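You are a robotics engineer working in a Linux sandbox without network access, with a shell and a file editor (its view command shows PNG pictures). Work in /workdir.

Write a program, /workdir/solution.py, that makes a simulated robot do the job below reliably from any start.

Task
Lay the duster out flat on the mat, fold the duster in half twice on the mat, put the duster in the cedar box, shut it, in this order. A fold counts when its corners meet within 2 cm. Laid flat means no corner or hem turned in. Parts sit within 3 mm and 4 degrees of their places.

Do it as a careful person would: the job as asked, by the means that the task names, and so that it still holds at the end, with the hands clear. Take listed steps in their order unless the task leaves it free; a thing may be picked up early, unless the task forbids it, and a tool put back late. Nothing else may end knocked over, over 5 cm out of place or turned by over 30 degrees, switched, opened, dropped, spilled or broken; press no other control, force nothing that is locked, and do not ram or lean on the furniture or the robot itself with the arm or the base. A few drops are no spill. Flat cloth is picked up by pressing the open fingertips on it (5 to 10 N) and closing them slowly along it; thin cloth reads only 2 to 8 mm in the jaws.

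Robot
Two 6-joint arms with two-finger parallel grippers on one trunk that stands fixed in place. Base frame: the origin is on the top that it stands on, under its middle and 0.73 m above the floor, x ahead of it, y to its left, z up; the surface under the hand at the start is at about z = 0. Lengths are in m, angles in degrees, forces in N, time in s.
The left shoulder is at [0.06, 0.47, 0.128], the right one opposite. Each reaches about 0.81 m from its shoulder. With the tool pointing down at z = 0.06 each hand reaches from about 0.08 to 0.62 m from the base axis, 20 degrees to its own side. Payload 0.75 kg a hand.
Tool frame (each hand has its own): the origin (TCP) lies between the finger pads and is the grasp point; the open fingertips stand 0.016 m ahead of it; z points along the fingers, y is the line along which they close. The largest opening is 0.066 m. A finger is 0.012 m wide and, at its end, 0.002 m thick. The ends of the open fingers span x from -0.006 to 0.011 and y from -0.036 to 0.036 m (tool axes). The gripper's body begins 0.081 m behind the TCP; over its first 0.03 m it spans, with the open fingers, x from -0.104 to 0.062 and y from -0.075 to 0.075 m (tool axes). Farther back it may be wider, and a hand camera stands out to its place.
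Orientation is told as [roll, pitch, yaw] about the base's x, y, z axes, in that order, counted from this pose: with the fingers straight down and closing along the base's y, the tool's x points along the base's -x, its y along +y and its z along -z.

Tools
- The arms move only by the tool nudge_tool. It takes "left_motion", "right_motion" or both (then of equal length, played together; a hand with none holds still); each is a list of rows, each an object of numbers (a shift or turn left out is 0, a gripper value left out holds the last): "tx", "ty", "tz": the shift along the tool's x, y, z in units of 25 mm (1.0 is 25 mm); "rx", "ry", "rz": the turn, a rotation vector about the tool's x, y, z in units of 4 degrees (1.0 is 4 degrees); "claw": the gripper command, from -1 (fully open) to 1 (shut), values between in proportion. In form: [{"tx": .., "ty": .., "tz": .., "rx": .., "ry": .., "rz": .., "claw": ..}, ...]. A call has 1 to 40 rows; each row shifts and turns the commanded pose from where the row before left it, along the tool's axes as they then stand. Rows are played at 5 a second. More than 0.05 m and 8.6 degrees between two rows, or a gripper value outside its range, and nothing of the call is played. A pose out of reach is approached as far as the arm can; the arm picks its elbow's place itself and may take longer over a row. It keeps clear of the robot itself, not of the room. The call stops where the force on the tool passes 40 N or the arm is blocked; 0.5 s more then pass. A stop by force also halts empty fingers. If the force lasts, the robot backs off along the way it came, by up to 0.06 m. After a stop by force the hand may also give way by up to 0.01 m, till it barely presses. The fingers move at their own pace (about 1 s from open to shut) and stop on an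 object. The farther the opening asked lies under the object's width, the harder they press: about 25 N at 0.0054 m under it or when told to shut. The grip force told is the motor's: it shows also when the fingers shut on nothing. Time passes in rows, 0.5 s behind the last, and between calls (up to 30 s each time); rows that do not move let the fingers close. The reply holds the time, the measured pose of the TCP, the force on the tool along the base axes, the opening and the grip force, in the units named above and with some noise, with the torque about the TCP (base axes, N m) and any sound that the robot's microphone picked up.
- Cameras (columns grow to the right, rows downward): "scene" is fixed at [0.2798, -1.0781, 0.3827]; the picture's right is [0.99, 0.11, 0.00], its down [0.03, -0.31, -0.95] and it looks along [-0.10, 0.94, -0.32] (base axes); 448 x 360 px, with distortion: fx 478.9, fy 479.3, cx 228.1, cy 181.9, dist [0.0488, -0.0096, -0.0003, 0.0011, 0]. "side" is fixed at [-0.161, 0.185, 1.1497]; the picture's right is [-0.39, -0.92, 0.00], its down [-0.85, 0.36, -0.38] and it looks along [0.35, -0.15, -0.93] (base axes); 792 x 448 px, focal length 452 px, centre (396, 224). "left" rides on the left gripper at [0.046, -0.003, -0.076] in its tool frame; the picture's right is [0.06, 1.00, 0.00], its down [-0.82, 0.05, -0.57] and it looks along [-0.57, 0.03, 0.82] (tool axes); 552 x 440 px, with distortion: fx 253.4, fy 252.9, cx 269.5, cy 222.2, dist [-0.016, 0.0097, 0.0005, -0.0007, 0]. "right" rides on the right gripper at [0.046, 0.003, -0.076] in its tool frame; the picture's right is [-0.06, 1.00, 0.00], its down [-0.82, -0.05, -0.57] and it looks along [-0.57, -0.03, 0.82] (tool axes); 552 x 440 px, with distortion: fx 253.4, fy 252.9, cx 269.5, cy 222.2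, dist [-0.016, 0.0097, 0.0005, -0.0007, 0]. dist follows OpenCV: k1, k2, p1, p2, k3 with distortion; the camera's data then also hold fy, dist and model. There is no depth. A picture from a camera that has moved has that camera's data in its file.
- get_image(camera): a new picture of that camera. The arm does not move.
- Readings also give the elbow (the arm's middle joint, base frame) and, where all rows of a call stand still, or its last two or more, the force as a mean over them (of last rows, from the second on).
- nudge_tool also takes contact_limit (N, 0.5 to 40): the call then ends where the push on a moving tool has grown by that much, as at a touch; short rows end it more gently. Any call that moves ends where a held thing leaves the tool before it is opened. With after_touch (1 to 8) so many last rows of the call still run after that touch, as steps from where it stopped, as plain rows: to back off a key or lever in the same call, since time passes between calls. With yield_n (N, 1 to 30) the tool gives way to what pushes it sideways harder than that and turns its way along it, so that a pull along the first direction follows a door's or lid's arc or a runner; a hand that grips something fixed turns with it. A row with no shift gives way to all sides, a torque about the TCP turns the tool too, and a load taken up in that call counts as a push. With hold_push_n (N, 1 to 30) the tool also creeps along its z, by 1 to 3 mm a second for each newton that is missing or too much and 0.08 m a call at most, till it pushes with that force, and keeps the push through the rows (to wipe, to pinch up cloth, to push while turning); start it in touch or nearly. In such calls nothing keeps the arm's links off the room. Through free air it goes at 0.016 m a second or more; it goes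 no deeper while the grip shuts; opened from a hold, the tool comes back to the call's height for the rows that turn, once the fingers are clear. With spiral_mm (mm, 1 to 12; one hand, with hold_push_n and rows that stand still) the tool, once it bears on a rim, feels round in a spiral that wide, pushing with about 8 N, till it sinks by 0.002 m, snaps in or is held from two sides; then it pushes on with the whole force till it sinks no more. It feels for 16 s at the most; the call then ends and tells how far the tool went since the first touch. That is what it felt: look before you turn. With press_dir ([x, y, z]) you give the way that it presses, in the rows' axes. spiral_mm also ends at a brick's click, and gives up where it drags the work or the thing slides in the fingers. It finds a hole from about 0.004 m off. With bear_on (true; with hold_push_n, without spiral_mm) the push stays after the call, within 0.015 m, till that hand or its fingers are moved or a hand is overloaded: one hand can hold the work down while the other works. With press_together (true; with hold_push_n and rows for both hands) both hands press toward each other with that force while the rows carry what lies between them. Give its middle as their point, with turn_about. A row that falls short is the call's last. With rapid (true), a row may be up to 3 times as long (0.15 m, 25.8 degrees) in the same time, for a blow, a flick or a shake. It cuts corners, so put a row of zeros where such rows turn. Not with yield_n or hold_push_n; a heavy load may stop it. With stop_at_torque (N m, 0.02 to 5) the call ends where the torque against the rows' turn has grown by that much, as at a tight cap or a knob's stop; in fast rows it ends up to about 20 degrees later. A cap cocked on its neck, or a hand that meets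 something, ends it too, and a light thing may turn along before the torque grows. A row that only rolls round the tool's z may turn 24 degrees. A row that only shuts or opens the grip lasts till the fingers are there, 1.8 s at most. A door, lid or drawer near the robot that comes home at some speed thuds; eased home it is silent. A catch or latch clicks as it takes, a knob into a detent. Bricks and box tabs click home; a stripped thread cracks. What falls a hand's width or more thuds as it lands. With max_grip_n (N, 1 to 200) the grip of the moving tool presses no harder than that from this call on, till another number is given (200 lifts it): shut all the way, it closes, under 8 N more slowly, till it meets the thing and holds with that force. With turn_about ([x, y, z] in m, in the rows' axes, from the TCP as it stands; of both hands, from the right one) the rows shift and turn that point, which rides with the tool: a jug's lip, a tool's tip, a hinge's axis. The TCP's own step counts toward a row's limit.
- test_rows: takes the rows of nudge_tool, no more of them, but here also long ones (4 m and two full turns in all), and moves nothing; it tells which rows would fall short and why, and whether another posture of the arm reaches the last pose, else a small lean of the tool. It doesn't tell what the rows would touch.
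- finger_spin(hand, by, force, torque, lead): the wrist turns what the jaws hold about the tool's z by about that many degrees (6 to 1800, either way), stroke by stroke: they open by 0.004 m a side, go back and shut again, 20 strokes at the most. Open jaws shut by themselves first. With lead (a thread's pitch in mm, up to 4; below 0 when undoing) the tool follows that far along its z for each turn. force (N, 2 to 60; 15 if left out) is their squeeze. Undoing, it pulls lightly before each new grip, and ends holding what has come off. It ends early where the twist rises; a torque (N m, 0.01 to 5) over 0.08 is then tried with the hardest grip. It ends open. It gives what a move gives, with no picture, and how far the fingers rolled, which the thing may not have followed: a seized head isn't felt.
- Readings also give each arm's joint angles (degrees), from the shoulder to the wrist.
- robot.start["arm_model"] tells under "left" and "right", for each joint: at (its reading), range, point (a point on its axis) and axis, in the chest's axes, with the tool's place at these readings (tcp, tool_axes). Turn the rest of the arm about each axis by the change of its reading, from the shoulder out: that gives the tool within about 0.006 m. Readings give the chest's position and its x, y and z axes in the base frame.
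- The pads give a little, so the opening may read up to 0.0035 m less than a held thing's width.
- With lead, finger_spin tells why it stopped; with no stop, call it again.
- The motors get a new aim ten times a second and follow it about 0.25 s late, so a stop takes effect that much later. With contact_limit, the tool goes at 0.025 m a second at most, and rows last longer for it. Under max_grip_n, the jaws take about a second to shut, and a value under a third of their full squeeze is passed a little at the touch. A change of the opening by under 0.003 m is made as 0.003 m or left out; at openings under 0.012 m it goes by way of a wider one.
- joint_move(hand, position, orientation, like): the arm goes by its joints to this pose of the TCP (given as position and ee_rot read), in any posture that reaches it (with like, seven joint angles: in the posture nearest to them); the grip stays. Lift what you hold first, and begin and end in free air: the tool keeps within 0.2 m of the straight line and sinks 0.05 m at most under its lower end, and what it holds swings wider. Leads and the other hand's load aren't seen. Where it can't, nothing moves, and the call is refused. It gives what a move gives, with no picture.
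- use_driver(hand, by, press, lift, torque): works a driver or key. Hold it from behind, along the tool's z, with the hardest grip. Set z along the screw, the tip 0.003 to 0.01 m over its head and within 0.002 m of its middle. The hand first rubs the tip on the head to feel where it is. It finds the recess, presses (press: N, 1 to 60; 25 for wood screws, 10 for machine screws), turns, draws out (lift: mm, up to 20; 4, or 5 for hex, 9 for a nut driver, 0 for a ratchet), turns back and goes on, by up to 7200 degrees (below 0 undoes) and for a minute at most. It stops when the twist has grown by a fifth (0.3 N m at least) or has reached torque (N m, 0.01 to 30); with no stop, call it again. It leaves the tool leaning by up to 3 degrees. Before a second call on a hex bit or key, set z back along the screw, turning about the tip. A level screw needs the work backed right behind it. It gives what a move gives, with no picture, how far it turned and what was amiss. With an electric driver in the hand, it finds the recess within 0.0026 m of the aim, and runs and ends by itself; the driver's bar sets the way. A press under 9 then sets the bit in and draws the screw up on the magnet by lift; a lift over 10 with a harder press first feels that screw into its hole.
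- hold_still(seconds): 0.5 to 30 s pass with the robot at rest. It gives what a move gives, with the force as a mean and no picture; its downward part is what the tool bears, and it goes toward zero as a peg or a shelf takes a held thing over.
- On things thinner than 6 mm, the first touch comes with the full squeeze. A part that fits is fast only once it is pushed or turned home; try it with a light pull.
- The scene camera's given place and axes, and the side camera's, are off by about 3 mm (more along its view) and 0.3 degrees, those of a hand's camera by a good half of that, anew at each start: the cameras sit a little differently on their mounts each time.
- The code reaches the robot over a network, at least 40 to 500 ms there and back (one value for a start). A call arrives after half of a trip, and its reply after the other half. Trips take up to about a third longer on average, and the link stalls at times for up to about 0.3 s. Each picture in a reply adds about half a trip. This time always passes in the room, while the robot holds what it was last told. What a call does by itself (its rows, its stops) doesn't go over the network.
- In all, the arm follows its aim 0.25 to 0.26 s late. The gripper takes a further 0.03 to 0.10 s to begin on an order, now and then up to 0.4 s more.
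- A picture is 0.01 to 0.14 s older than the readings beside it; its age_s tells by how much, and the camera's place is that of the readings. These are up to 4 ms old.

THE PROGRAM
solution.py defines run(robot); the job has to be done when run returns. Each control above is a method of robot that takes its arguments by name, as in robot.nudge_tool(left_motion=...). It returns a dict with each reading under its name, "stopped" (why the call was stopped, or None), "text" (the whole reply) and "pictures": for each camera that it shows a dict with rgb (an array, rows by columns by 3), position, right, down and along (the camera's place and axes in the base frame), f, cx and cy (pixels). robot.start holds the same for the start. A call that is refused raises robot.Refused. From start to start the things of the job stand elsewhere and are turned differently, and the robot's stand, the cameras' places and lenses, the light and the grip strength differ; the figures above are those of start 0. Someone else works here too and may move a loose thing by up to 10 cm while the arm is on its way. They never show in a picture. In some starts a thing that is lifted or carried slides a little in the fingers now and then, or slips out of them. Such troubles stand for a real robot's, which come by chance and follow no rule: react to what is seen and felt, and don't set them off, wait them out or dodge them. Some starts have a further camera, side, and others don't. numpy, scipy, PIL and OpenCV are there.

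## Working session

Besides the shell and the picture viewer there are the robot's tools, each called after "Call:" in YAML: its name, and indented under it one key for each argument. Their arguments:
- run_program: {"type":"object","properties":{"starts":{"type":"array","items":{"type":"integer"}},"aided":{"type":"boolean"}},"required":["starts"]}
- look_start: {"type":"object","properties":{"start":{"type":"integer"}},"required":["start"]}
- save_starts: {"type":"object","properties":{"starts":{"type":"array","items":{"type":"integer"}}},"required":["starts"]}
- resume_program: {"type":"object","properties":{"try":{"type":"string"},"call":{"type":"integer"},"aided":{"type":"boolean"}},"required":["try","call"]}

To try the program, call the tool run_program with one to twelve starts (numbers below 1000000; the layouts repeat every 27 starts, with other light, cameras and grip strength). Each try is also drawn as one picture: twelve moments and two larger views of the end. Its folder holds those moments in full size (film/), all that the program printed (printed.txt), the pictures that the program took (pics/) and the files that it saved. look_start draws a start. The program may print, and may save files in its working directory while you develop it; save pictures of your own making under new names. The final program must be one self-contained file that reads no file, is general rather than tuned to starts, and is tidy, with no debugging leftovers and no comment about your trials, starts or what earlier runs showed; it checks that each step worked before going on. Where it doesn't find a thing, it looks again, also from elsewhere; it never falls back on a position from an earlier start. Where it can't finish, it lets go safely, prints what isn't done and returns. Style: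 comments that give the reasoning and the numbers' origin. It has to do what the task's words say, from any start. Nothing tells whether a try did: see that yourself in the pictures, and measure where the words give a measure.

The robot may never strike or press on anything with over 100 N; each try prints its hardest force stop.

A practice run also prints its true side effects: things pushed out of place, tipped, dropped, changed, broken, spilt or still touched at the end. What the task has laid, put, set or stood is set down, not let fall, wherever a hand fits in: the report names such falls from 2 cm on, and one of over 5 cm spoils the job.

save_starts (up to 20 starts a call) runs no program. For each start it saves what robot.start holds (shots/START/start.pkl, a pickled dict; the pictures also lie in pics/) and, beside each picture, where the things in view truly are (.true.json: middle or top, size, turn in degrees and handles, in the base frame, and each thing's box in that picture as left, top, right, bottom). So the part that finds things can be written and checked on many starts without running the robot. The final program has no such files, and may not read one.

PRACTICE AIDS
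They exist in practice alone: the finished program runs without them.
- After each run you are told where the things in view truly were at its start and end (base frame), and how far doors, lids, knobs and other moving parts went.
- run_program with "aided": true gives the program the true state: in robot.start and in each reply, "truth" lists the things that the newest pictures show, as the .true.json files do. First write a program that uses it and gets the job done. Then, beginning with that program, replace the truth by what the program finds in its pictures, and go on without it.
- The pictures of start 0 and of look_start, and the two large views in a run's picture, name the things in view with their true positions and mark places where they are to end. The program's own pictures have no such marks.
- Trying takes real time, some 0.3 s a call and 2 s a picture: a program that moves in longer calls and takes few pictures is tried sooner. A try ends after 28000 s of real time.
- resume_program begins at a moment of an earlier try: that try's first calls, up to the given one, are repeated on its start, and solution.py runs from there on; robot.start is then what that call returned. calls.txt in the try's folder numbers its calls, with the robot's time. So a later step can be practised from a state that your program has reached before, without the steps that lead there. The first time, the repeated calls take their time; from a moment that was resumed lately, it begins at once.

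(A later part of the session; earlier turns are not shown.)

```bash
cd /workdir && cat src/60_hands.py src/70_flat.py
```

```text
# ---------------------------------------------------------------- handling cloth

class Grip:
    """Where and how a hand pinches; 'slide' is the way it moves to keep one finger on its spot."""

    def __init__(self, spot, R, slide=(0.0, 0.0), floor=0.0):
        self.spot, self.R, self.slide, self.floor = vec(spot), R, vec(slide), floor

    def pose(self, height):
        return tip_pose(vec(self.spot, self.floor + height), self.R)

    def shut(self, bite):
        """The same grip once the fingers have closed."""
        return Grip(self.spot + self.slide * (bite - 0.008) / 2, self.R, self.slide, self.floor)

    def touch_height(self):
        """A leaning finger lands on a corner 8 mm from its middle; the cloth is 1 mm thick."""
        return self.floor + 0.001 + 0.008 * np.sqrt(1 - self.R[2, 2] ** 2)


def grips_at(arm, spot, closing, slide=(0.0, 0.0), floor=0.0, leans=None):
    """The ways to pinch here along this direction, with the easiest first."""
    facing = bearing(spot - arm.shoulder[:2])
    yaws = sorted((bearing(closing) + 90, bearing(closing) - 90), key=lambda yaw: abs(wrap(yaw - facing)))
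    for yaw in yaws:
        for lean in leans or (0, 10, -10, 20, -20, 30, -30, 38):
            grip = Grip(spot, attitude(yaw, lean), slide, floor)
            if all(arm.reaches(grip.pose(z)) for z in (0.0, 0.03)):
                yield grip
                break


def hold(arms, rows):
    return {arm: [(None, None)] * rows for arm in arms}


def approach(rig, poses):
    """The stages that bring hands down to {arm: pose} from 7 cm above."""
    above = {arm: arm.toward(tip_of(pose) + 0.07 * UP, pose[:3, :3]) for arm, pose in poses.items()}
    return rig.route(above) + [poses]


def hover(grips):
    return {arm: grip.pose(0.03) for arm, grip in grips.items()}


def come_to(rig, poses, opening):
    stopped = rig.follow(approach(rig, poses), speed=0.24, opening=opening)
    if stopped:
        raise Trouble(f"a hand was stopped on its way: {stopped}")
    rig.settle(poses, within=0.002, tries=1)


def touch_down(rig, grips, push):
    """Sets the hovering fingertips on their spots with this force.

    The joints' friction shows in the force, so it is counted from what it reads on the way down.
    """
    def sink(shifts, shares):
        rig.play({arm: [(shifted(arm.aim, shift * share), None) for share in shares] + [(None, None)] * 3
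                  for arm, shift in shifts.items()})

    sink({arm: UP * (grip.floor + 0.014 - arm.tip[2]) for arm, grip in grips.items()}, (0.4, 0.8, 1.0))
    idle = {arm: arm.force[2] for arm in grips}
    sink({arm: vec(0.8 * (grip.spot - arm.tip[:2]), grip.touch_height() - 0.001 - arm.tip[2])
          for arm, grip in grips.items()}, (0.6, 1.0))
    for _ in range(8):
        # The arm gives about 1 mm for 3 N; close to its shoulder it is twice as stiff.
        missing = {arm: push - arm.force[2] + idle[arm] for arm in grips}
        shifts = {arm: -UP * np.clip(lack / 3000, -0.001, 0.0016) for arm, lack in missing.items()
                  if not -6 < lack < 1.5}
        if not shifts:
            break
        sink(shifts, (1.0,))


def pinch(rig, grips, bite, push):
    """Presses the open fingertips on the cloth and closes them slowly; True if all hands hold."""
    come_to(rig, hover(grips), bite)
    touch_down(rig, grips, push)
    aims = {arm: arm.aim for arm in grips}
    # The pleat giving way between the fingers can end a call early, so it may take several.
    for _ in range(5):
        now = min(bite, max(arm.width for arm in grips))
        openings = vec(np.linspace(now, 0, 2 + int(now / 0.005))[1:], 0, 0)
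        closed = (bite - np.maximum(openings - 0.003, 0.003)) / 2
        if not rig.play({arm: [(shifted(aims[arm], vec(grip.slide, 0) * way), opening)
                               for way, opening in zip(closed, openings)] for arm, grip in grips.items()}):
            break
    return holding(grips)


def beak(direction, tilt, side):
    """Fingers that point this way, tilted from the vertical, with one of them under the other."""
    return rotation(-vec(across(direction), 0) * np.radians(tilt)) @ attitude(bearing(direction) + side)


def skimming(place, R, opening, height):
    """A beak's pose with its lower fingertip at this height over a place."""
    return tip_pose(vec(place, height) + R[:, 1] * np.sign(R[2, 1]) * opening / 2, R)


def scoop(rig, arm, places, R, opening, height):
    """Runs a hovering beak's lower finger along these places, under the cloth, and shuts it at the last."""
    poses = [skimming(place, R, opening, height) for place in places]
    rig.move({arm: shifted(arm.aim, poses[0][:3, 3] - arm.pose[:3, 3])}, speed=0.04)
    # The aim stays ahead of the hand by what friction holds it back.  It sinks no further, though:
    # a fingertip that bears on the mat digs in and jumps.
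    lead = arm.aim[:3, 3] - poses[0][:3, 3]
    for pose in poses[1:]:
        if rig.move({arm: shifted(pose, lead)}, speed=0.035):
            return False
        miss = (pose[:3, 3] - arm.pose[:3, 3])[:2]
        if 0.004 < norm(miss) < 0.02:
            lead = lead + vec(0.8 * miss, 0)
            rig.move({arm: shifted(pose, lead)}, speed=0.035)
    for _ in range(3):
        openings = vec(np.linspace(min(arm.width, opening), 0, 8)[1:], 0, 0)
        heights = np.interp(openings, (0, opening), (0.012, height))
        if not rig.play({arm: [(shifted(skimming(places[-1], R, now, z), lead), now)
                               for now, z in zip(openings, heights)]}):
            break
    return holding([arm])


def draw_out(rig, arms):
    """Opens the jaws a little and draws the fingers out of the cloth along their own length."""
    rig.play({arm: [(None, max(arm.width, 0.02))] * 4 for arm in arms})
    rig.move({arm: shifted(arm.aim, -0.05 * arm.aim[:3, 2]) for arm in arms}, speed=0.06)


def holding(arms):
    """Empty jaws read 0 and a pleat of one layer about 2 mm."""
    return all(0.0008 < arm.width < 0.02 for arm in arms)


def at_height(arm, height):
    return arm.toward(vec(tip_of(arm.aim)[:2], height), arm.aim[:3, :3])


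def rise(rig, arms, height=0.11):
    low = [arm for arm in arms if arm.tip[2] < height - 0.01]
    if low:
        rig.move({arm: at_height(arm, height) for arm in low}, speed=0.15)


def let_go(rig, arms, lowest=lambda place: 0.015, opening=0.04):
    """Sets down what the hands may hold, opens them and lifts them clear.

    Fingers that still press are eased off first: opening, they would dig in.
    """
    over = {arm: arm.tip[2] - lowest(arm.tip[:2]) for arm in arms}
    off = [arm for arm in arms if arm.tip[2] < 0.007 or (holding([arm]) and over[arm] > 0.015)]
    if off:
        rig.move({arm: at_height(arm, lowest(arm.tip[:2])) for arm in off})
    shut = [arm for arm in arms if arm.width < opening - 0.005]
    if shut:
        rig.jaws(shut, opening, rows=4)
    rise(rig, arms)


def smooth_and_let_go(rig, grips, bite):
    """Opens the fingers while they press lightly, which irons the pleat out again."""
    rig.move({arm: shifted(arm.aim, UP * (Grip((0, 0), arm.pose[:3, :3]).touch_height() + 0.001 - arm.tip[2]))
              for arm in grips}, speed=0.04)
    openings = vec(0, 0, np.linspace(0.006, bite, 6), bite)
    rig.play({arm: [(shifted(arm.aim, vec(-grip.slide, abs(arm.aim[2, 1])) * opening / 2), opening)
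                    for opening in openings]
              for arm, grip in grips.items()}, hold_push_n=3.5)
    rise(rig, grips)


def carried(grips, middle, height, turn=0.0, ahead=None):
    """The hands' poses with their pinches moved as one to this middle, and turned about it.

    The hands keep their lean, unless 'ahead' tells how far the fingers are to point forward.  Side
    by side, they then need 0.18 m between their pinches, and splay by what is missing of that.
    """
    before, poses = np.mean([grip.spot for grip in grips.values()], axis=0), {}
    for arm, grip in grips.items():
        out, R = spin("z", turn)[:2, :2] @ (grip.spot - before), spin("z", turn) @ grip.R
        if ahead is not None:
            yaw, splay = bearing(out * (out @ R[:2, 1])) - 90, max(0.0, 0.09 - norm(out)) / 0.07
            R = rotation(vec(across(unit(out)), 0) * splay) @ attitude(yaw, ahead * heading(yaw)[0])
        poses[arm] = arm.toward(vec(middle + out, height), R)
    return poses


class Lay:
    """A plan: pinch, lift until the cloth hangs free, then lower it along a line so that it trails."""

    def __init__(self, grips, bite, hang, start, end, turn, ahead=None):
        self.grips, self.bite, self.start, self.end = grips, bite, start, end
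        grips = {arm: grip.shut(bite) for arm, grip in grips.items()}
        self.shut = {arm: grip.pose(0.005) for arm, grip in grips.items()}
        self.order = [self.grips]
        if len(grips) == 2 and hands_gap(*self.shut.values()) < HANDS_APART:
            # Where the hands would meet, the right one pinches first and leans out of the way.
            left, right = grips
            away = rotation(vec(across(unit(grips[right].spot - grips[left].spot)), 0) * np.radians(30))
            grips[right] = Grip(grips[right].spot, away @ grips[right].R, grips[right].slide)
            self.shut[right] = grips[right].pose(0.012)
            self.order = [{arm: self.grips[arm]} for arm in (right, left)]
        self.turned = {arm: Grip(grip.spot, grip.R, spin("z", turn)[:2, :2] @ grip.slide)
                       for arm, grip in grips.items()}
        here = np.mean([grip.spot for grip in grips.values()], axis=0)
        top = hang + 0.025
        clear = min(top, 0.16)
        self.up = [carried(grips, here, 0.06), carried(grips, here, clear)]
        self.up += [carried(grips, here + (start - here) * share, clear + (top - clear) * min(1, 2 * share),
                            turn * share, None if ahead is None or share < 0.5 else 0)
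                    for share in (0.2, 0.4, 0.6, 0.8, 1.0)]
        # The way is longer than the drop.  What is to spare drags the hem just after it has
        # touched, so that it points backward before the rest comes down on it.
        spare = max(0.0, norm(end - start) - top)
        heights = vec(top - 0.03, top - 0.06, np.linspace(top - 0.06, 0.035, 4)[1:], 0.012)
        ways = top - heights + spare * vec(0.2, 0.7, 0.8, 0.9, 1.0, 1.0)
        self.down = [carried(grips, start + (end - start) * share, height, turn, ahead and ahead * share ** 2)
                     for share, height in zip(ways / ways[-1], heights)]

    def stages(self, rig):
        stages = []
        for grips in self.order:
            stages += approach(rig, hover(grips)) + [{arm: grip.pose(-0.003) for arm, grip in grips.items()},
                                                     {arm: self.shut[arm] for arm in grips}]
        return stages + self.up + self.down

    def take(self, rig, push=6.0):
        *first, last = self.order
        for grips in first:
            if not pinch(rig, grips, self.bite, push) or rig.move({arm: self.shut[arm] for arm in grips}):
                return False
        return pinch(rig, last, self.bite, push) and holding(self.grips)

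    def carry(self, rig, speed=0.12):
        """True if the cloth stayed in all hands until it lay."""
        if rig.follow(self.up, speed=min(speed, 0.16)) or not holding(self.grips):
            return False
        rig.play(hold(self.grips, 3))       # the swing dies down
        if speed < 0.24:
            return not rig.follow(self.down, speed=speed) and holding(self.grips)
        return not (rig.follow(self.down[:-1], speed=speed, rapid=True) or rig.follow(self.down[-1:], speed=0.1))


class Wipe:
    """A plan: drag shut fingertips over the cloth; strokes are {arm: (grip, shift)}."""

    def __init__(self, strokes):
        self.grips = {arm: grip for arm, (grip, _) in strokes.items()}
        self.shifts = {arm: vec(shift, 0) for arm, (_, shift) in strokes.items()}

    def stages(self, rig):
        return approach(rig, hover(self.grips)) + [
            {arm: shifted(grip.pose(0.005), share * self.shifts[arm]) for arm, grip in self.grips.items()}
            for share in (0, 1)]

    def carry(self, rig):
        come_to(rig, hover(self.grips), 0.0)
        touch_down(rig, self.grips, 3.5)
        shares = vec(0, np.linspace(0, 1, int(max(map(norm, self.shifts.values())) / 0.006) + 2))
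        rig.play({arm: [(shifted(arm.aim, shift * share), None) for share in shares]
                  for arm, shift in self.shifts.items()}, hold_push_n=3.5)
        rise(rig, self.grips)


class Brush(Wipe):
    """A plan: the hand without a shift holds the cloth down, and the other one passes just over it."""

    def carry(self, rig):
        holder, arm = sorted(self.grips, key=lambda arm: norm(self.shifts[arm]))
        come_to(rig, hover(self.grips), 0.0)
        touch_down(rig, {holder: self.grips[holder]}, 7.0)
        grip = self.grips[arm]
        rig.sink_toward(arm, grip.pose(grip.touch_height() + 0.008), (0.008, 0.0))
        # It does not press: that would draw the cloth into ripples.
        rig.move({arm: shifted(arm.aim, self.shifts[arm])}, speed=0.04)
        rise(rig, self.grips)


def clears(stages, wooden):
    """Whether the hands keep over the height of the box wherever it may stand."""
    hand = np.vstack([HAND, [(0, y, TIP_AHEAD) for y in (-0.02, 0.02)]])
    points = np.vstack([placed(hand, pose) for stage in stages for pose in stage.values()])
    return not np.any(wooden(points[:, :2]) & (points[:, 2] < BOX_RIM + 0.006))


def first_feasible(rig, makers, wooden=None):
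    """The first plan that the arms can carry out; each maker builds one or raises Trouble."""
    for make in makers:
        try:
            plan = make()
            stages = plan.stages(rig)
        except Trouble:
            continue
        if (wooden is None or clears(stages, wooden)) and rig.allows(stages):
            return plan
    return None
# ---------------------------------------------------------------- plans for laying the duster out

# Where two pinches lie close together, the hands get past each other by leaning in opposite ways.
LEAN_PAIRS = ((None, None), ((25,), (-25,)), ((25,), (25,)), ((-25,), (25,)), ((35,), (35,)), ((35,), (-25,)))


def corner_spot(outline, index, inset, aside=0.0):
    """A spot this far inside a corner of the rim, and the direction that leads in."""
    corner = outline.rim[index]
    near = outline.chart.places[outline.mask]
    inward = unit(near[np.linalg.norm(near - corner, axis=1) < 0.07].mean(0) - corner)
    return corner + inset * inward + aside * across(inward), inward


def one_handed(arm, spot, inward, place, floor=0.0):
    """Plans that hang the cloth from one pinch and draw it across the mat from left to right."""
    start, end = place + vec(0.06, 0.2), place + vec(0.05, -0.08 if side_of(arm) > 0 else -0.21)
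    for turn in (wrap(90 - bearing(inward)), 0.0):
        for grip in grips_at(arm, spot, across(inward), floor=floor):
            yield lambda: Lay({arm: grip}, 0.05, 0.35, start, end, turn)


def lays_by_a_corner(rig, outline, place):
    """One hand hangs the cloth by a corner: the corner across from it then trails."""
    angles = outline.angles(0.07)
    corners = sorted(outline.corners(), key=lambda i: angles[i] + 300 * norm(outline.rim[i] - place))
    for spot, inward in [corner_spot(outline, i, 0.042) for i in corners] + [(outline.middle, vec(0, -1))]:
        for arm in sorted(rig.arms, key=lambda arm: norm(spot - arm.shoulder[:2])):
            yield from one_handed(arm, spot, inward, place)


def lays_from_anywhere(rig, outline, place, chance):
    """Where the corners give no hold, any spot well inside the rim will stir the heap."""
    spots = outline.chart.places[outline.depth > min(0.03, 0.8 * outline.depth.max())]
    for spot in chance.choice(spots, 6):
        for arm in sorted(rig.arms, key=lambda arm: norm(spot - arm.shoulder[:2])):
            yield from one_handed(arm, spot, heading(chance.uniform(0, 180)), place)


def two_handed(rig, ends, place, hang, bite, trailing=None):
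    """Plans for two pinches given as (spot, closing, slide); the cloth is laid toward 'trailing' of them."""
    options = []
    for left, right in (ends, ends[::-1]):
        turn = wrap(90 - bearing(left[0] - right[0]))
        outward = trailing is None or heading(bearing(trailing) + turn)[0] < 0
        if abs(turn) < 115:
            options.append((abs(turn) + 60 * outward, left, right, turn, outward))
    for _, left, right, turn, outward in sorted(options, key=lambda option: option[0]):
        # Toward the robot the lay ends close to the mast, so the hands lean away from it.
        for short, leans in itertools.product((0.0, 0.015, 0.03), LEAN_PAIRS):
            start, end = (place + vec(x, 0) for x in ((-0.08 + short, 0.2 - short) if outward
                                                      else (0.24, 0.005 - SIDE / 2 + short)))
            ahead = None if trailing is None else 0 if outward else -18
            for grips in itertools.product(*(grips_at(arm, *spot, leans=lean)
                                             for arm, spot, lean in zip(rig.arms, (left, right), leans))):
                yield lambda: Lay(dict(zip(rig.arms, grips)), bite, hang, start, end, turn, ahead)


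def lays_by_a_hem(rig, outline, place, first, last, flip, deep):
    """Both hands take a hem by its ends and close along it; with 'flip' they lay it the other side up.

    Right at the edge a pinch takes all layers.  A deep one, farther in, takes the uppermost alone.
    """
    run = outline.stretch_of_rim(first, last)
    along = unit(run[-1] - run[0])
    bite, insets, ends = 0.036 if deep else 0.044, (0.026, 0.02) if deep else (0.012, 0.016), []
    for points, way in ((run, along), (run[::-1], -along)):
        # Both fingertips have to land on the cloth, also where the corner is pointed.
        for steps, inset in itertools.product(range(20 if deep else 14, 32), insets):
            skew = wrap(bearing(points[steps + 11] - points[steps - 11]) - bearing(way))
            closing = heading(bearing(way) + np.clip(skew, -10, 10))
            spot = points[steps] + inset * across(along)
            if outline.inside([spot + closing * bite / 2, spot - closing * bite / 2]).min() > 0.0055:
                break
        ends.append((spot, closing, way * (not deep)))
    return two_handed(rig, ends, place, 0.245, bite, across(-along if flip else along))


def lays_by_both_ends(rig, outline, place):
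    """Both hands take the points farthest apart, which leaves the two other corners hanging.

    One pinch sits beside the line between them, so that those corners do not cover each other.
    """
    gaps = np.linalg.norm(outline.rim[:, None] - outline.rim, axis=2)
    tips = sorted(np.unravel_index(gaps.argmax(), gaps.shape), key=lambda i: outline.angles(0.05)[i])
    along = unit(outline.rim[tips[1]] - outline.rim[tips[0]])
    narrow = corner_spot(outline, tips[0], 0.04)[0]
    for aside in (0.028, -0.028, 0.018, -0.018, 0.0):
        broad = corner_spot(outline, tips[1], 0.035 + abs(aside), aside)[0]
        if outline.inside([broad + across(along) * side for side in (0.022, -0.022)]).min() > 0.004:
            break
    ends = [(spot, across(along), (0, 0)) for spot in (narrow, broad)]
    return two_handed(rig, ends, place, 0.225, 0.05)


def wipes(rig, strokes, plan=Wipe):
    """Plans for two strokes given as (spot, shift); the left hand takes the one farther left."""
    strokes = sorted(strokes, key=lambda stroke: -stroke[0][1])
    for closing in (vec(0, 1), vec(1, 1), vec(1, -1), vec(1, 0)):
        for grips in itertools.product(*(grips_at(arm, spot, closing) for arm, (spot, _) in zip(rig.arms, strokes))):
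            yield lambda: plan({arm: (grip, shift) for arm, grip, (_, shift) in zip(rig.arms, grips, strokes)})


def slides(rig, quad, shift):
    """Both hands draw the flat cloth along by the side that leads."""
    lead = np.argmax((quad.corners + np.roll(quad.corners, -1, 0)) @ shift)
    first, last = quad.corners[lead], quad.corners[(lead + 1) % 4]
    along = unit(last - first)
    shift = shift + 0.007 * unit(shift)     # the soft joints give that much before the cloth moves
    return wipes(rig, [(spot + 0.035 * across(along), shift) for spot in (first + 0.04 * along, last - 0.04 * along)])


def brushes(rig, quad, index):
    """A corner that has curled over onto the cloth stays so when the cloth hangs: it is brushed outward."""
    corner = quad.corners[index]
    inward = unit(quad.middle - corner)
    way = 0.025 + 2 * quad.blunt[index]
    for far, aside in ((0.26, 0), (0.19, 0.1), (0.19, -0.1)):
        yield from wipes(rig, [(corner + way * inward, -way * inward),
                               (corner + far * inward + aside * across(inward), vec(0, 0))], Brush)
```

```bash
cd /workdir && cat src/50_cloth.py src/58_scout.py src/30_view.py
```

```text
# ---------------------------------------------------------------- seeing the duster

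SIDE = 0.27     # the duster's edge
# Its outline along x and y: flat, folded once and folded twice.
SQUARE, STRIP, PACKET = (SIDE, SIDE), (SIDE, SIDE / 2), (SIDE / 2, SIDE / 2)
ORANGE = 0.55   # what hues() gives halfway across its edge


def behind_fingers(points, camera, tool):
    """Which of these points the open fingers hide from their own hand's camera."""
    eye = (inverse(tool) @ camera)[:3, 3]
    rays = (points - camera[:3, 3]) @ tool[:3, :3]
    share = (np.sign(rays[..., 1]) * FULL_OPENING / 2 - eye[1]) / (rays[..., 1] + 1e-9)
    x, back = eye[0] + share * rays[..., 0], TIP_AHEAD - eye[2] - share * rays[..., 2]
    # A finger's inner face is a triangle that widens toward the palm; 4 mm are added all round.
    return (back > -0.004) & (x < 0.013 + 0.32 * back) & ((x > -0.005 - 0.2 * back) | (back > 0.06))


def sight_quality(points, view, camera, tool):
    """How steeply a hand's camera looks down on these points; 0 where it does not see them."""
    pixels = view.project(points, camera)
    inside = np.all((pixels > 3) & (pixels < np.array(view.rgb.shape[1::-1]) - 4), axis=-1)
    steep = (camera[2, 3] - points[..., 2]) / np.linalg.norm(points - camera[:3, 3], axis=-1)
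    return np.where(inside & (steep > 0.6) & ~behind_fingers(points, camera, tool), steep, 0)


def hues(view):
    """Two images: how orange each pixel is, and whether it is too vivid to be cedar.

    With the mat taken as grey, the log of red over blue is 1.4 on the duster, and still 1.1 where
    its red is overexposed.  Green over blue tells it from the wood, but for the box's dim walls.
    """
    red, green, blue = np.moveaxis((view.rgb + 3) / view.arm.grey, 2, 0)
    bright = (red - blue > 0.8) | (view.rgb[..., 0] > 245)
    return np.log(red / blue), (np.log(green / blue) > 0.58) & bright


class Outline:
    """The duster as seen from above, put together from several pictures."""

    CELL = 0.002

    def __init__(self, middle, height, wooden):
        self.chart, self.height = Chart(middle, 1.0, self.CELL), height
        self.points = np.dstack([self.chart.places, np.full(self.chart.places.shape[:2], height)])
        self.wooden = wooden(self.chart.places)
        self.quality = np.zeros(self.wooden.shape)
        self.orange = np.zeros(self.wooden.shape, bool)
        self.mask = None

    def add(self, view):
        """Takes over the cells that this picture shows more steeply than those before it."""
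        quality = sight_quality(self.points, view, view.pose, view.tool)
        orange, vivid = (self.chart.draw(view, image, self.height) for image in hues(view))
        orange = np.where(self.wooden, vivid > 0.5, orange > ORANGE)
        self.orange = np.where(quality > self.quality, orange, self.orange)
        self.quality = np.maximum(quality, self.quality)
        cloth = grow(shrink(self.orange, 1), 1)
        # Parts that a finger cuts apart in the picture still belong together.
        labels, count = ndimage.label(cloth | (grow(cloth, 20) & (self.quality == 0)))
        sizes = np.bincount(labels[cloth], minlength=count + 1)
        big_enough = sizes.max() * self.CELL ** 2 > 0.03 * SIDE ** 2
        self.mask = ndimage.binary_fill_holes(cloth & (labels == sizes.argmax())) if big_enough else None

    def unseen(self):
        """Points that may be cloth and have not been in a picture."""
        blank = (self.quality == 0) & ~self.mask
        return self.points[blank & grow(blank & grow(self.mask, 2), 20)]

    def close(self):
        """Traces the rim in steps of 2 mm, anticlockwise."""
        contours = cv2.findContours(self.mask.astype(np.uint8), cv2.RETR_EXTERNAL, cv2.CHAIN_APPROX_NONE)[0]
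        rim = self.chart.places[tuple(max(contours, key=len)[:, 0, ::-1].T)]
        rim = ndimage.gaussian_filter1d(rim, 0.8, axis=0, mode="wrap")
        if cv2.contourArea(rim.astype(np.float32), oriented=True) < 0:
            rim = rim[::-1]
        rim = np.vstack([rim, rim[:1]])
        way = np.r_[0, np.cumsum(np.linalg.norm(np.diff(rim, axis=0), axis=1))]
        steps = np.arange(0, way[-1], self.CELL)
        self.rim = np.stack([np.interp(steps, way, rim[:, axis]) for axis in (0, 1)], 1)
        self.middle = self.chart.places[self.mask].mean(0)
        self.openness = self.mask.sum() * self.CELL ** 2 / SIDE ** 2
        self.depth = ndimage.distance_transform_edt(self.mask) * self.CELL
        return self

    def inside(self, places):
        """How far these places lie inside the rim."""
        return self.chart.at(self.depth, np.asarray(places, float))

    def angles(self, length):
        """The inner angle at each point of the rim, between chords of this length."""
        ahead, behind = (np.roll(self.rim, by * round(length / self.CELL), 0) - self.rim for by in (-1, 1))
        return np.degrees(np.angle((behind @ [1, 1j]) / (ahead @ [1, 1j]))) % 360

    def corners(self):
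        """The indices of the rim's outward corners."""
        angles = (self.angles(0.012) + self.angles(0.026)) / 2
        sharpest = angles == ndimage.minimum_filter1d(angles, 17, mode="wrap")
        return np.flatnonzero(sharpest & (angles < 150))

    def stretch_of_rim(self, first, last):
        return self.rim[(first + np.arange((last - first) % len(self.rim) + 1)) % len(self.rim)]

    def hems(self):
        """Straight runs of the rim that may be whole hems, as (doubt, first index, last index)."""
        corners, found = self.corners(), []
        # A clean corner is square both close up and farther in; a pleated one is a narrow tail.
        skew = (np.abs(self.angles(0.026) - 90) + np.abs(self.angles(0.06) - 90)) / 2
        for first in corners:
            for last in corners:
                run = self.stretch_of_rim(first, last)
                length = norm(run[-1] - run[0])
                if not 0.6 * SIDE < length < 1.08 * SIDE or len(run) * self.CELL > 1.15 * length:
                    continue
                bow = np.abs((run - run[0]) @ across(unit(run[-1] - run[0]))).max()
                # A run that goes round a further corner may pass from one layer's hem to another's.
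                passed = np.count_nonzero((corners - first - 1) % len(self.rim) < len(run) - 2)
                doubt = abs(length - SIDE) / 0.025 + bow / 0.015 + skew[[first, last]].sum() / 45 + 2.5 * passed
                found.append((float(doubt), first, last))
        return sorted(found)


class Quad:
    """Four straight sides fitted to an outline; its corners run anticlockwise from the near right."""

    def __init__(self, outline):
        self.outline, rim = outline, outline.rim
        corners = cv2.boxPoints(cv2.minAreaRect((rim * 1000).astype(np.float32))).astype(float) / 1000
        corners = np.array(sorted(corners, key=lambda corner: bearing(corner - corners.mean(0))))
        for reach in (0.02, 0.012, 0.006, 0.004):
            normals, offsets = [], []
            for start, end in zip(corners, np.roll(corners, -1, 0)):
                inward = across(unit(end - start))
                share, off = (rim - start) @ (end - start) / norm(end - start) ** 2, (rim - start) @ inward
                near = (np.abs(share - 0.5) < 0.42) & (np.abs(off) < reach)
                slope, offset = np.polyfit(share[near], off[near], 1) if near.sum() > 15 else (0, 0)
                normals.append(across(unit(end - start + slope * inward)))
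                offsets.append(normals[-1] @ (start + offset * inward))
            corners = np.array([np.linalg.lstsq([normals[i - 1], normals[i]], [offsets[i - 1], offsets[i]],
                                                rcond=None)[0] for i in range(4)])
        self.corners, self.middle = corners, corners.mean(0)
        self.sides = np.linalg.norm(np.roll(corners, -1, 0) - corners, axis=1)
        self.diagonals = np.linalg.norm(corners[2:] - corners[:2], axis=1)
        # How far the cloth falls short of each corner, and how far its rim strays from the sides.
        self.blunt = np.linalg.norm(rim[:, None] - corners, axis=2).min(0)
        self.stray = np.abs((rim @ np.array(normals).T - offsets).min(1)).max()

    def at(self, ahead, left):
        """The point at these shares (0 to 1) of the way from the near side and from the right one."""
        return vec((1 - ahead) * (1 - left), ahead * (1 - left), ahead * left, (1 - ahead) * left) @ self.corners

    def is_open(self):
        """Whether the cloth lies at its full size, whatever its corners do."""
        return self.sides.min() > SIDE - 0.016 and self.blunt.max() < 0.05

    def is_flat(self):
        """A corner or hem that is turned in costs 13 mm or more: the cloth bends no tighter."""
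        return (self.sides.min() > SIDE - 0.01 and self.diagonals.min() > np.sqrt(2) * SIDE - 0.016
                and self.blunt.max() < 0.009 and self.stray < 0.009)

    def is_folded(self, length, width):
        """Whether all layers lie on one oblong; corners 2 cm apart would add 1 cm or more to it."""
        excess = self.sides - [length, width, length, width]
        return excess.max() < 0.012 and excess.min() > -0.02 and self.blunt.max() < 0.018 and self.stray < 0.014
# ---------------------------------------------------------------- looking about

# Fingertip poses (x, y, z, yaw, lean).  The first list scans the bench in front of the robot; the
# others count from the mat's middle and differ in every joint, so that each offset shows.
SCAN = [(0.24, -0.22, 0.24, 20, -25), (0.32, -0.08, 0.2, 45, -10), (0.38, -0.32, 0.24, 20, -20),
        (0.2, -0.3, 0.24, 80, 0)]
SIGHTS = {"right": [(0.04, -0.03, 0.2, 110, -10), (0.11, 0.01, 0.08, 60, 10), (0.04, -0.07, 0.1, -20, 0),
                    (0.04, -0.17, 0.16, 50, 20), (0.1, -0.05, 0.15, 0, -15), (0.06, 0.0, 0.14, 80, 0)],
          "left": [(0.14, 0.33, 0.24, -90, -10), (0.02, 0.31, 0.2, -80, 15), (0.06, 0.15, 0.12, -140, 0),
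                   (0.04, 0.13, 0.08, -70, 15), (0.06, 0.15, 0.13, 0, -10), (0.1, 0.13, 0.15, -45, 0),
                   (0.08, 0.18, 0.16, -100, 10)]}
ENOUGH_SIGHTS = 5


def side_of(arm):
    return np.sign(arm.shoulder[1])


def resting_pose(arm):
    """High up, clear of the mat and of the other arm."""
    return tip_pose(vec(0.27, 0.27 * side_of(arm), 0.2), attitude(-50 * side_of(arm)))


class Scout:
    """Moves the hands' cameras about to find the mat, the box, its lid and the duster."""

    def __init__(self, rig):
        self.rig = rig
        self.calibration = Calibration(rig)
        self.views = [arm.view for arm in rig.arms]

    def on_mat(self, x, y):
        return (self.calibration.mat @ vec(x, y, 0, 1))[:2]

    def from_mat(self, places):
        return (places - self.calibration.mat[:2, 3]) @ self.calibration.mat[:2, :2]

    def wooden(self, places):
        """The side of the bench beyond the mat's left edge, where the box has its place."""
        return self.from_mat(places)[..., 1] > MAT_SIZE / 2 + 0.008

    def look_from(self, arm, pose):
        """A picture from this pose, with the other hand out of the way; None if it cannot get there."""
        rig, other = self.rig, self.rig.other(arm)
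        if not arm.reaches(pose):
            return None
        goals = {arm: pose}
        if side_of(other) * other.tip[1] < 0.22:
            goals[other] = resting_pose(other)
            if not rig.allows(rig.route(goals)):
                rig.travel({other: goals.pop(other)})
        if not rig.allows(rig.route(goals)):
            return None
        rig.travel(goals)
        self.views.append(rig.look(arm))
        return arm.view

    def rest(self):
        """Draws the hands back, first the one that is in the other's way."""
        for arm in sorted(self.rig.arms, key=lambda arm: -side_of(arm) * arm.tip[1]):
            if norm(arm.tip - tip_of(resting_pose(arm))) > 0.03:
                self.rig.travel({arm: resting_pose(arm)})

    def calibrate(self):
        def sight(arm, place, z, yaw, lean):
            view = self.look_from(arm, tip_pose(vec(place, z), attitude(yaw, lean)))
            return view is not None and self.calibration.add(view)

        if not any(sight(self.rig.right, vec(x, y), *rest) for x, y, *rest in SCAN):
            raise Trouble("the mat is not in sight")
        for arm in (self.rig.right, self.rig.left):
            for x, y, *rest in SIGHTS[arm.name]:
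                if self.calibration.count(arm) < ENOUGH_SIGHTS:
                    sight(arm, self.calibration.mat[:2, 3] + (x, y), *rest)
            if self.calibration.count(arm) < 3:
                raise Trouble(f"the {arm.name} hand's camera does not make out the mat")
        self.balance_colours()

    def balance_colours(self):
        """The mat is grey, and so tells each camera's colour cast."""
        points = np.pad(Chart(self.on_mat(0, 0), 0.36, 0.01).places, ((0, 0), (0, 0), (0, 1)))
        for view in self.views:
            view.pose = view.arm.camera_pose(view.angles, view.told)
        for arm in self.rig.arms:
            colours = [sample(view.rgb, view.project(points))[sight_quality(points, view, view.pose, view.tool) > 0]
                       for view in self.views if view.arm is arm]
            arm.grey = np.median(np.vstack(colours), axis=0) + 3

    def likely_places(self, vivid):
        """Where the pictures so far show most of the duster's colour, or of the wood's; then the rest."""
        chart = Chart((0.25, 0), 1.5, 0.01)
        points = np.dstack([chart.places, np.full(chart.places.shape[:2], 0.02)])
        left = (np.abs(chart.places[..., 0] - 0.24) < 0.24) & (np.abs(chart.places[..., 1]) < 0.6)
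        for _ in range(8):
            seen = hits = 0
            for view in self.views:
                orange, bright = hues(view)
                shown = sight_quality(points, view, view.pose, view.tool) > 0
                seen = seen + shown
                hits = hits + shown * (chart.draw(view, (orange > ORANGE) & (bright == vivid), 0.02) > 0.5)
            promise = blur(hits / np.maximum(seen, 1) + 0.05 * (seen == 0), 5)
            place = chart.places[np.unravel_index(np.argmax(np.where(left, promise, -1)), left.shape)]
            left &= np.linalg.norm(chart.places - place, axis=2) > 0.1
            yield place

    def look_down(self, arm, place, height):
        """A picture from straight over a place, with the fingers leaning out of the way."""
        for turn in (90, 60, 30):
            pose = tip_pose(UP * height, attitude(-turn * side_of(arm), -25))
            camera = pose @ inverse(arm.view.tool) @ arm.view.pose
            view = self.look_from(arm, shifted(pose, vec(place - camera[:2, 3], 0)))
            if view is not None:
                return view
        return None

    def find(self, name, seen_in, guesses):
        """What seen_in makes of a picture from straight over the thing."""
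        for place in itertools.chain(guesses, self.likely_places(vivid=False)):
            for _ in range(3):
                view = self.look_down(self.rig.left, place, 0.17)
                found = view and seen_in(view)
                if not found:
                    break
                if norm(found[0] - place) < 0.025:
                    return found
                place = found[0]
        raise Trouble(f"the {name} is not in sight")

    def view_of(self, wanted):
        """A picture that shows as much of these points as one can, as steeply as it can."""
        wanted = wanted[::max(1, len(wanted) // 300)]
        middle = wanted.mean(0)[:2]
        arm = self.rig.left if self.from_mat(middle)[1] > 0.17 else self.rig.right
        mount, now, options = inverse(arm.view.tool) @ arm.view.pose, arm.pose, []
        shifts = (-0.12, -0.06, 0, 0.06, 0.12)
        for yaw, lean, x, y, z in itertools.product((0, 45, 90), (-28, -10, 10), shifts, shifts, (0.17, 0.23, 0.3)):
            pose = tip_pose(vec(middle + (x, y), z), attitude(-yaw * side_of(arm), lean))
            quality = sight_quality(wanted, arm.view, pose @ mount, pose)
            effort = 0.1 * norm(pose[:3, 3] - now[:3, 3]) + 0.03 * norm(rotvec_of(pose[:3, :3].T @ now[:3, :3]))
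            options.append(((quality > 0).mean() + 0.5 * quality.mean() - effort, pose))
        options = (pose for _, pose in sorted(options, key=lambda option: -option[0]) if arm.reaches(pose))
        for pose in itertools.islice(options, 12):
            view = self.look_from(arm, pose)
            if view is not None:
                return view
        return None

    def inspect(self, quad):
        """The quad once more, with each corner seen from straight above: a curled one hides at a slant."""
        outline = quad.outline
        for corner in quad.corners:
            near = np.linalg.norm(outline.chart.places - corner, axis=2) < 0.02
            view = self.view_of(outline.points[near]) if outline.quality[near].mean() < 0.96 else None
            if view is not None:
                outline.add(view)
        if outline.mask is None:
            raise Trouble("the duster has gone from its place")
        return Quad(outline.close())

    def duster(self, guess=None, radius=0.19, height=0.003):
        """The duster's whole outline, traced at this height."""
        for place in itertools.chain([] if guess is None else [guess], self.likely_places(vivid=True)):
            outline = Outline(place, height, self.wooden)
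            wanted = outline.points[np.linalg.norm(outline.chart.places - place, axis=2) < radius]
            for _ in range(5):
                view = self.view_of(wanted)
                if view is not None:
                    outline.add(view)
                if view is None or outline.mask is None:
                    break
                wanted = outline.unseen()
                if len(wanted) == 0:
                    break
            if outline.mask is not None:
                return outline.close()
        raise Trouble("the duster is not in sight")
# ---------------------------------------------------------------- pictures

def sample(image, pixels):
    """The image's values at an array of (column, row) places; NaN outside of it."""
    flat = pixels.reshape(-1, 2).astype(np.float32)
    count = len(flat)
    flat = np.vstack([flat, np.zeros((-count % 1000, 2), np.float32)]).reshape(-1, 1000, 2)
    values = cv2.remap(image, flat, None, cv2.INTER_LINEAR, borderValue=(np.nan,) * 3)
    return values.reshape(-1, *image.shape[2:])[:count].reshape(pixels.shape[:-1] + image.shape[2:])


def disc(radius):
    return cv2.getStructuringElement(cv2.MORPH_ELLIPSE, (2 * radius + 1,) * 2)


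def grow(mask, radius):
    return cv2.dilate(mask.astype(np.uint8), disc(radius)) > 0


def shrink(mask, radius):
    return ~grow(~mask, radius)


def blur(image, sigma):
    return cv2.GaussianBlur(image.astype(np.float32), (0, 0), sigma)


class View:
    """A picture with its camera's true pose."""

    def __init__(self, picture, arm=None):
        self.rgb = blur(picture["rgb"], 0.7)
        self.focal = vec(picture["f"], picture.get("fy", picture["f"]))
        self.middle = vec(picture["cx"], picture["cy"])
        self.distortion = vec(picture.get("dist", np.zeros(5)))
        left, _, right = np.linalg.svd(np.array([picture[k] for k in ("right", "down", "along")]).T)
        self.told = self.pose = pose_of(picture["position"], left @ right)
        self.arm = arm
        if arm is not None:
            self.angles, self.tool = arm.angles, arm.pose
            self.pose = arm.camera_pose(self.angles, self.told)

    def project(self, points, pose=None):
        pose = self.pose if pose is None else pose
        q = (points - pose[:3, 3]) @ pose[:3, :3]
        x, y = (q[..., i] / np.maximum(q[..., 2], 1e-3) for i in (0, 1))
        r2 = np.minimum(x * x + y * y, 3.0)     # the lens model holds within the picture only
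        k1, k2, p1, p2, k3 = self.distortion
        k = 1 + r2 * (k1 + r2 * (k2 + r2 * k3))
        bent = np.stack([x * k + 2 * p1 * x * y + p2 * (r2 + 2 * x * x),
                         y * k + 2 * p2 * x * y + p1 * (r2 + 2 * y * y)], -1)
        pixels = np.clip(bent * self.focal + self.middle, -1e4, 1e4)
        return np.where(q[..., 2:] > 1e-3, pixels, -1e4)

    def rays(self, pixels):
        """Directions in the camera's own axes."""
        K = np.array([[self.focal[0], 0, self.middle[0]], [0, self.focal[1], self.middle[1]], [0, 0, 1]])
        flat = cv2.undistortPoints(np.asarray(pixels, float).reshape(-1, 1, 2), K, self.distortion)
        return np.c_[flat.reshape(-1, 2), np.ones(len(flat))]

    def on_level(self, pixels, height=0.0):
        return hit_level(self.pose, self.rays(pixels), height)


def hit_level(pose, rays, height=0.0):
    """Where a camera's rays meet the level at this height."""
    rays = rays @ pose[:3, :3].T
    return pose[:3, 3] + rays * ((height - pose[2, 3]) / np.minimum(rays[:, 2:], -1e-3))


class Chart:
    """A square map of the bench seen from above: rows run along x and columns along y."""

    def __init__(self, middle, size, cell):
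        self.cell = cell
        self.origin = np.asarray(middle[:2], float) - size / 2
        steps = np.arange(round(size / cell) + 1) * cell
        self.places = self.origin + np.stack(np.meshgrid(steps, steps, indexing="ij"), -1)

    def draw(self, view, image, height=0.0, pose=None):
        points = np.dstack([self.places, np.full(self.places.shape[:2], height)])
        return sample(image.astype(np.float32), view.project(points, pose))

    def at(self, layer, places):
        return sample(layer.astype(np.float32), ((places - self.origin) / self.cell)[..., ::-1])
```

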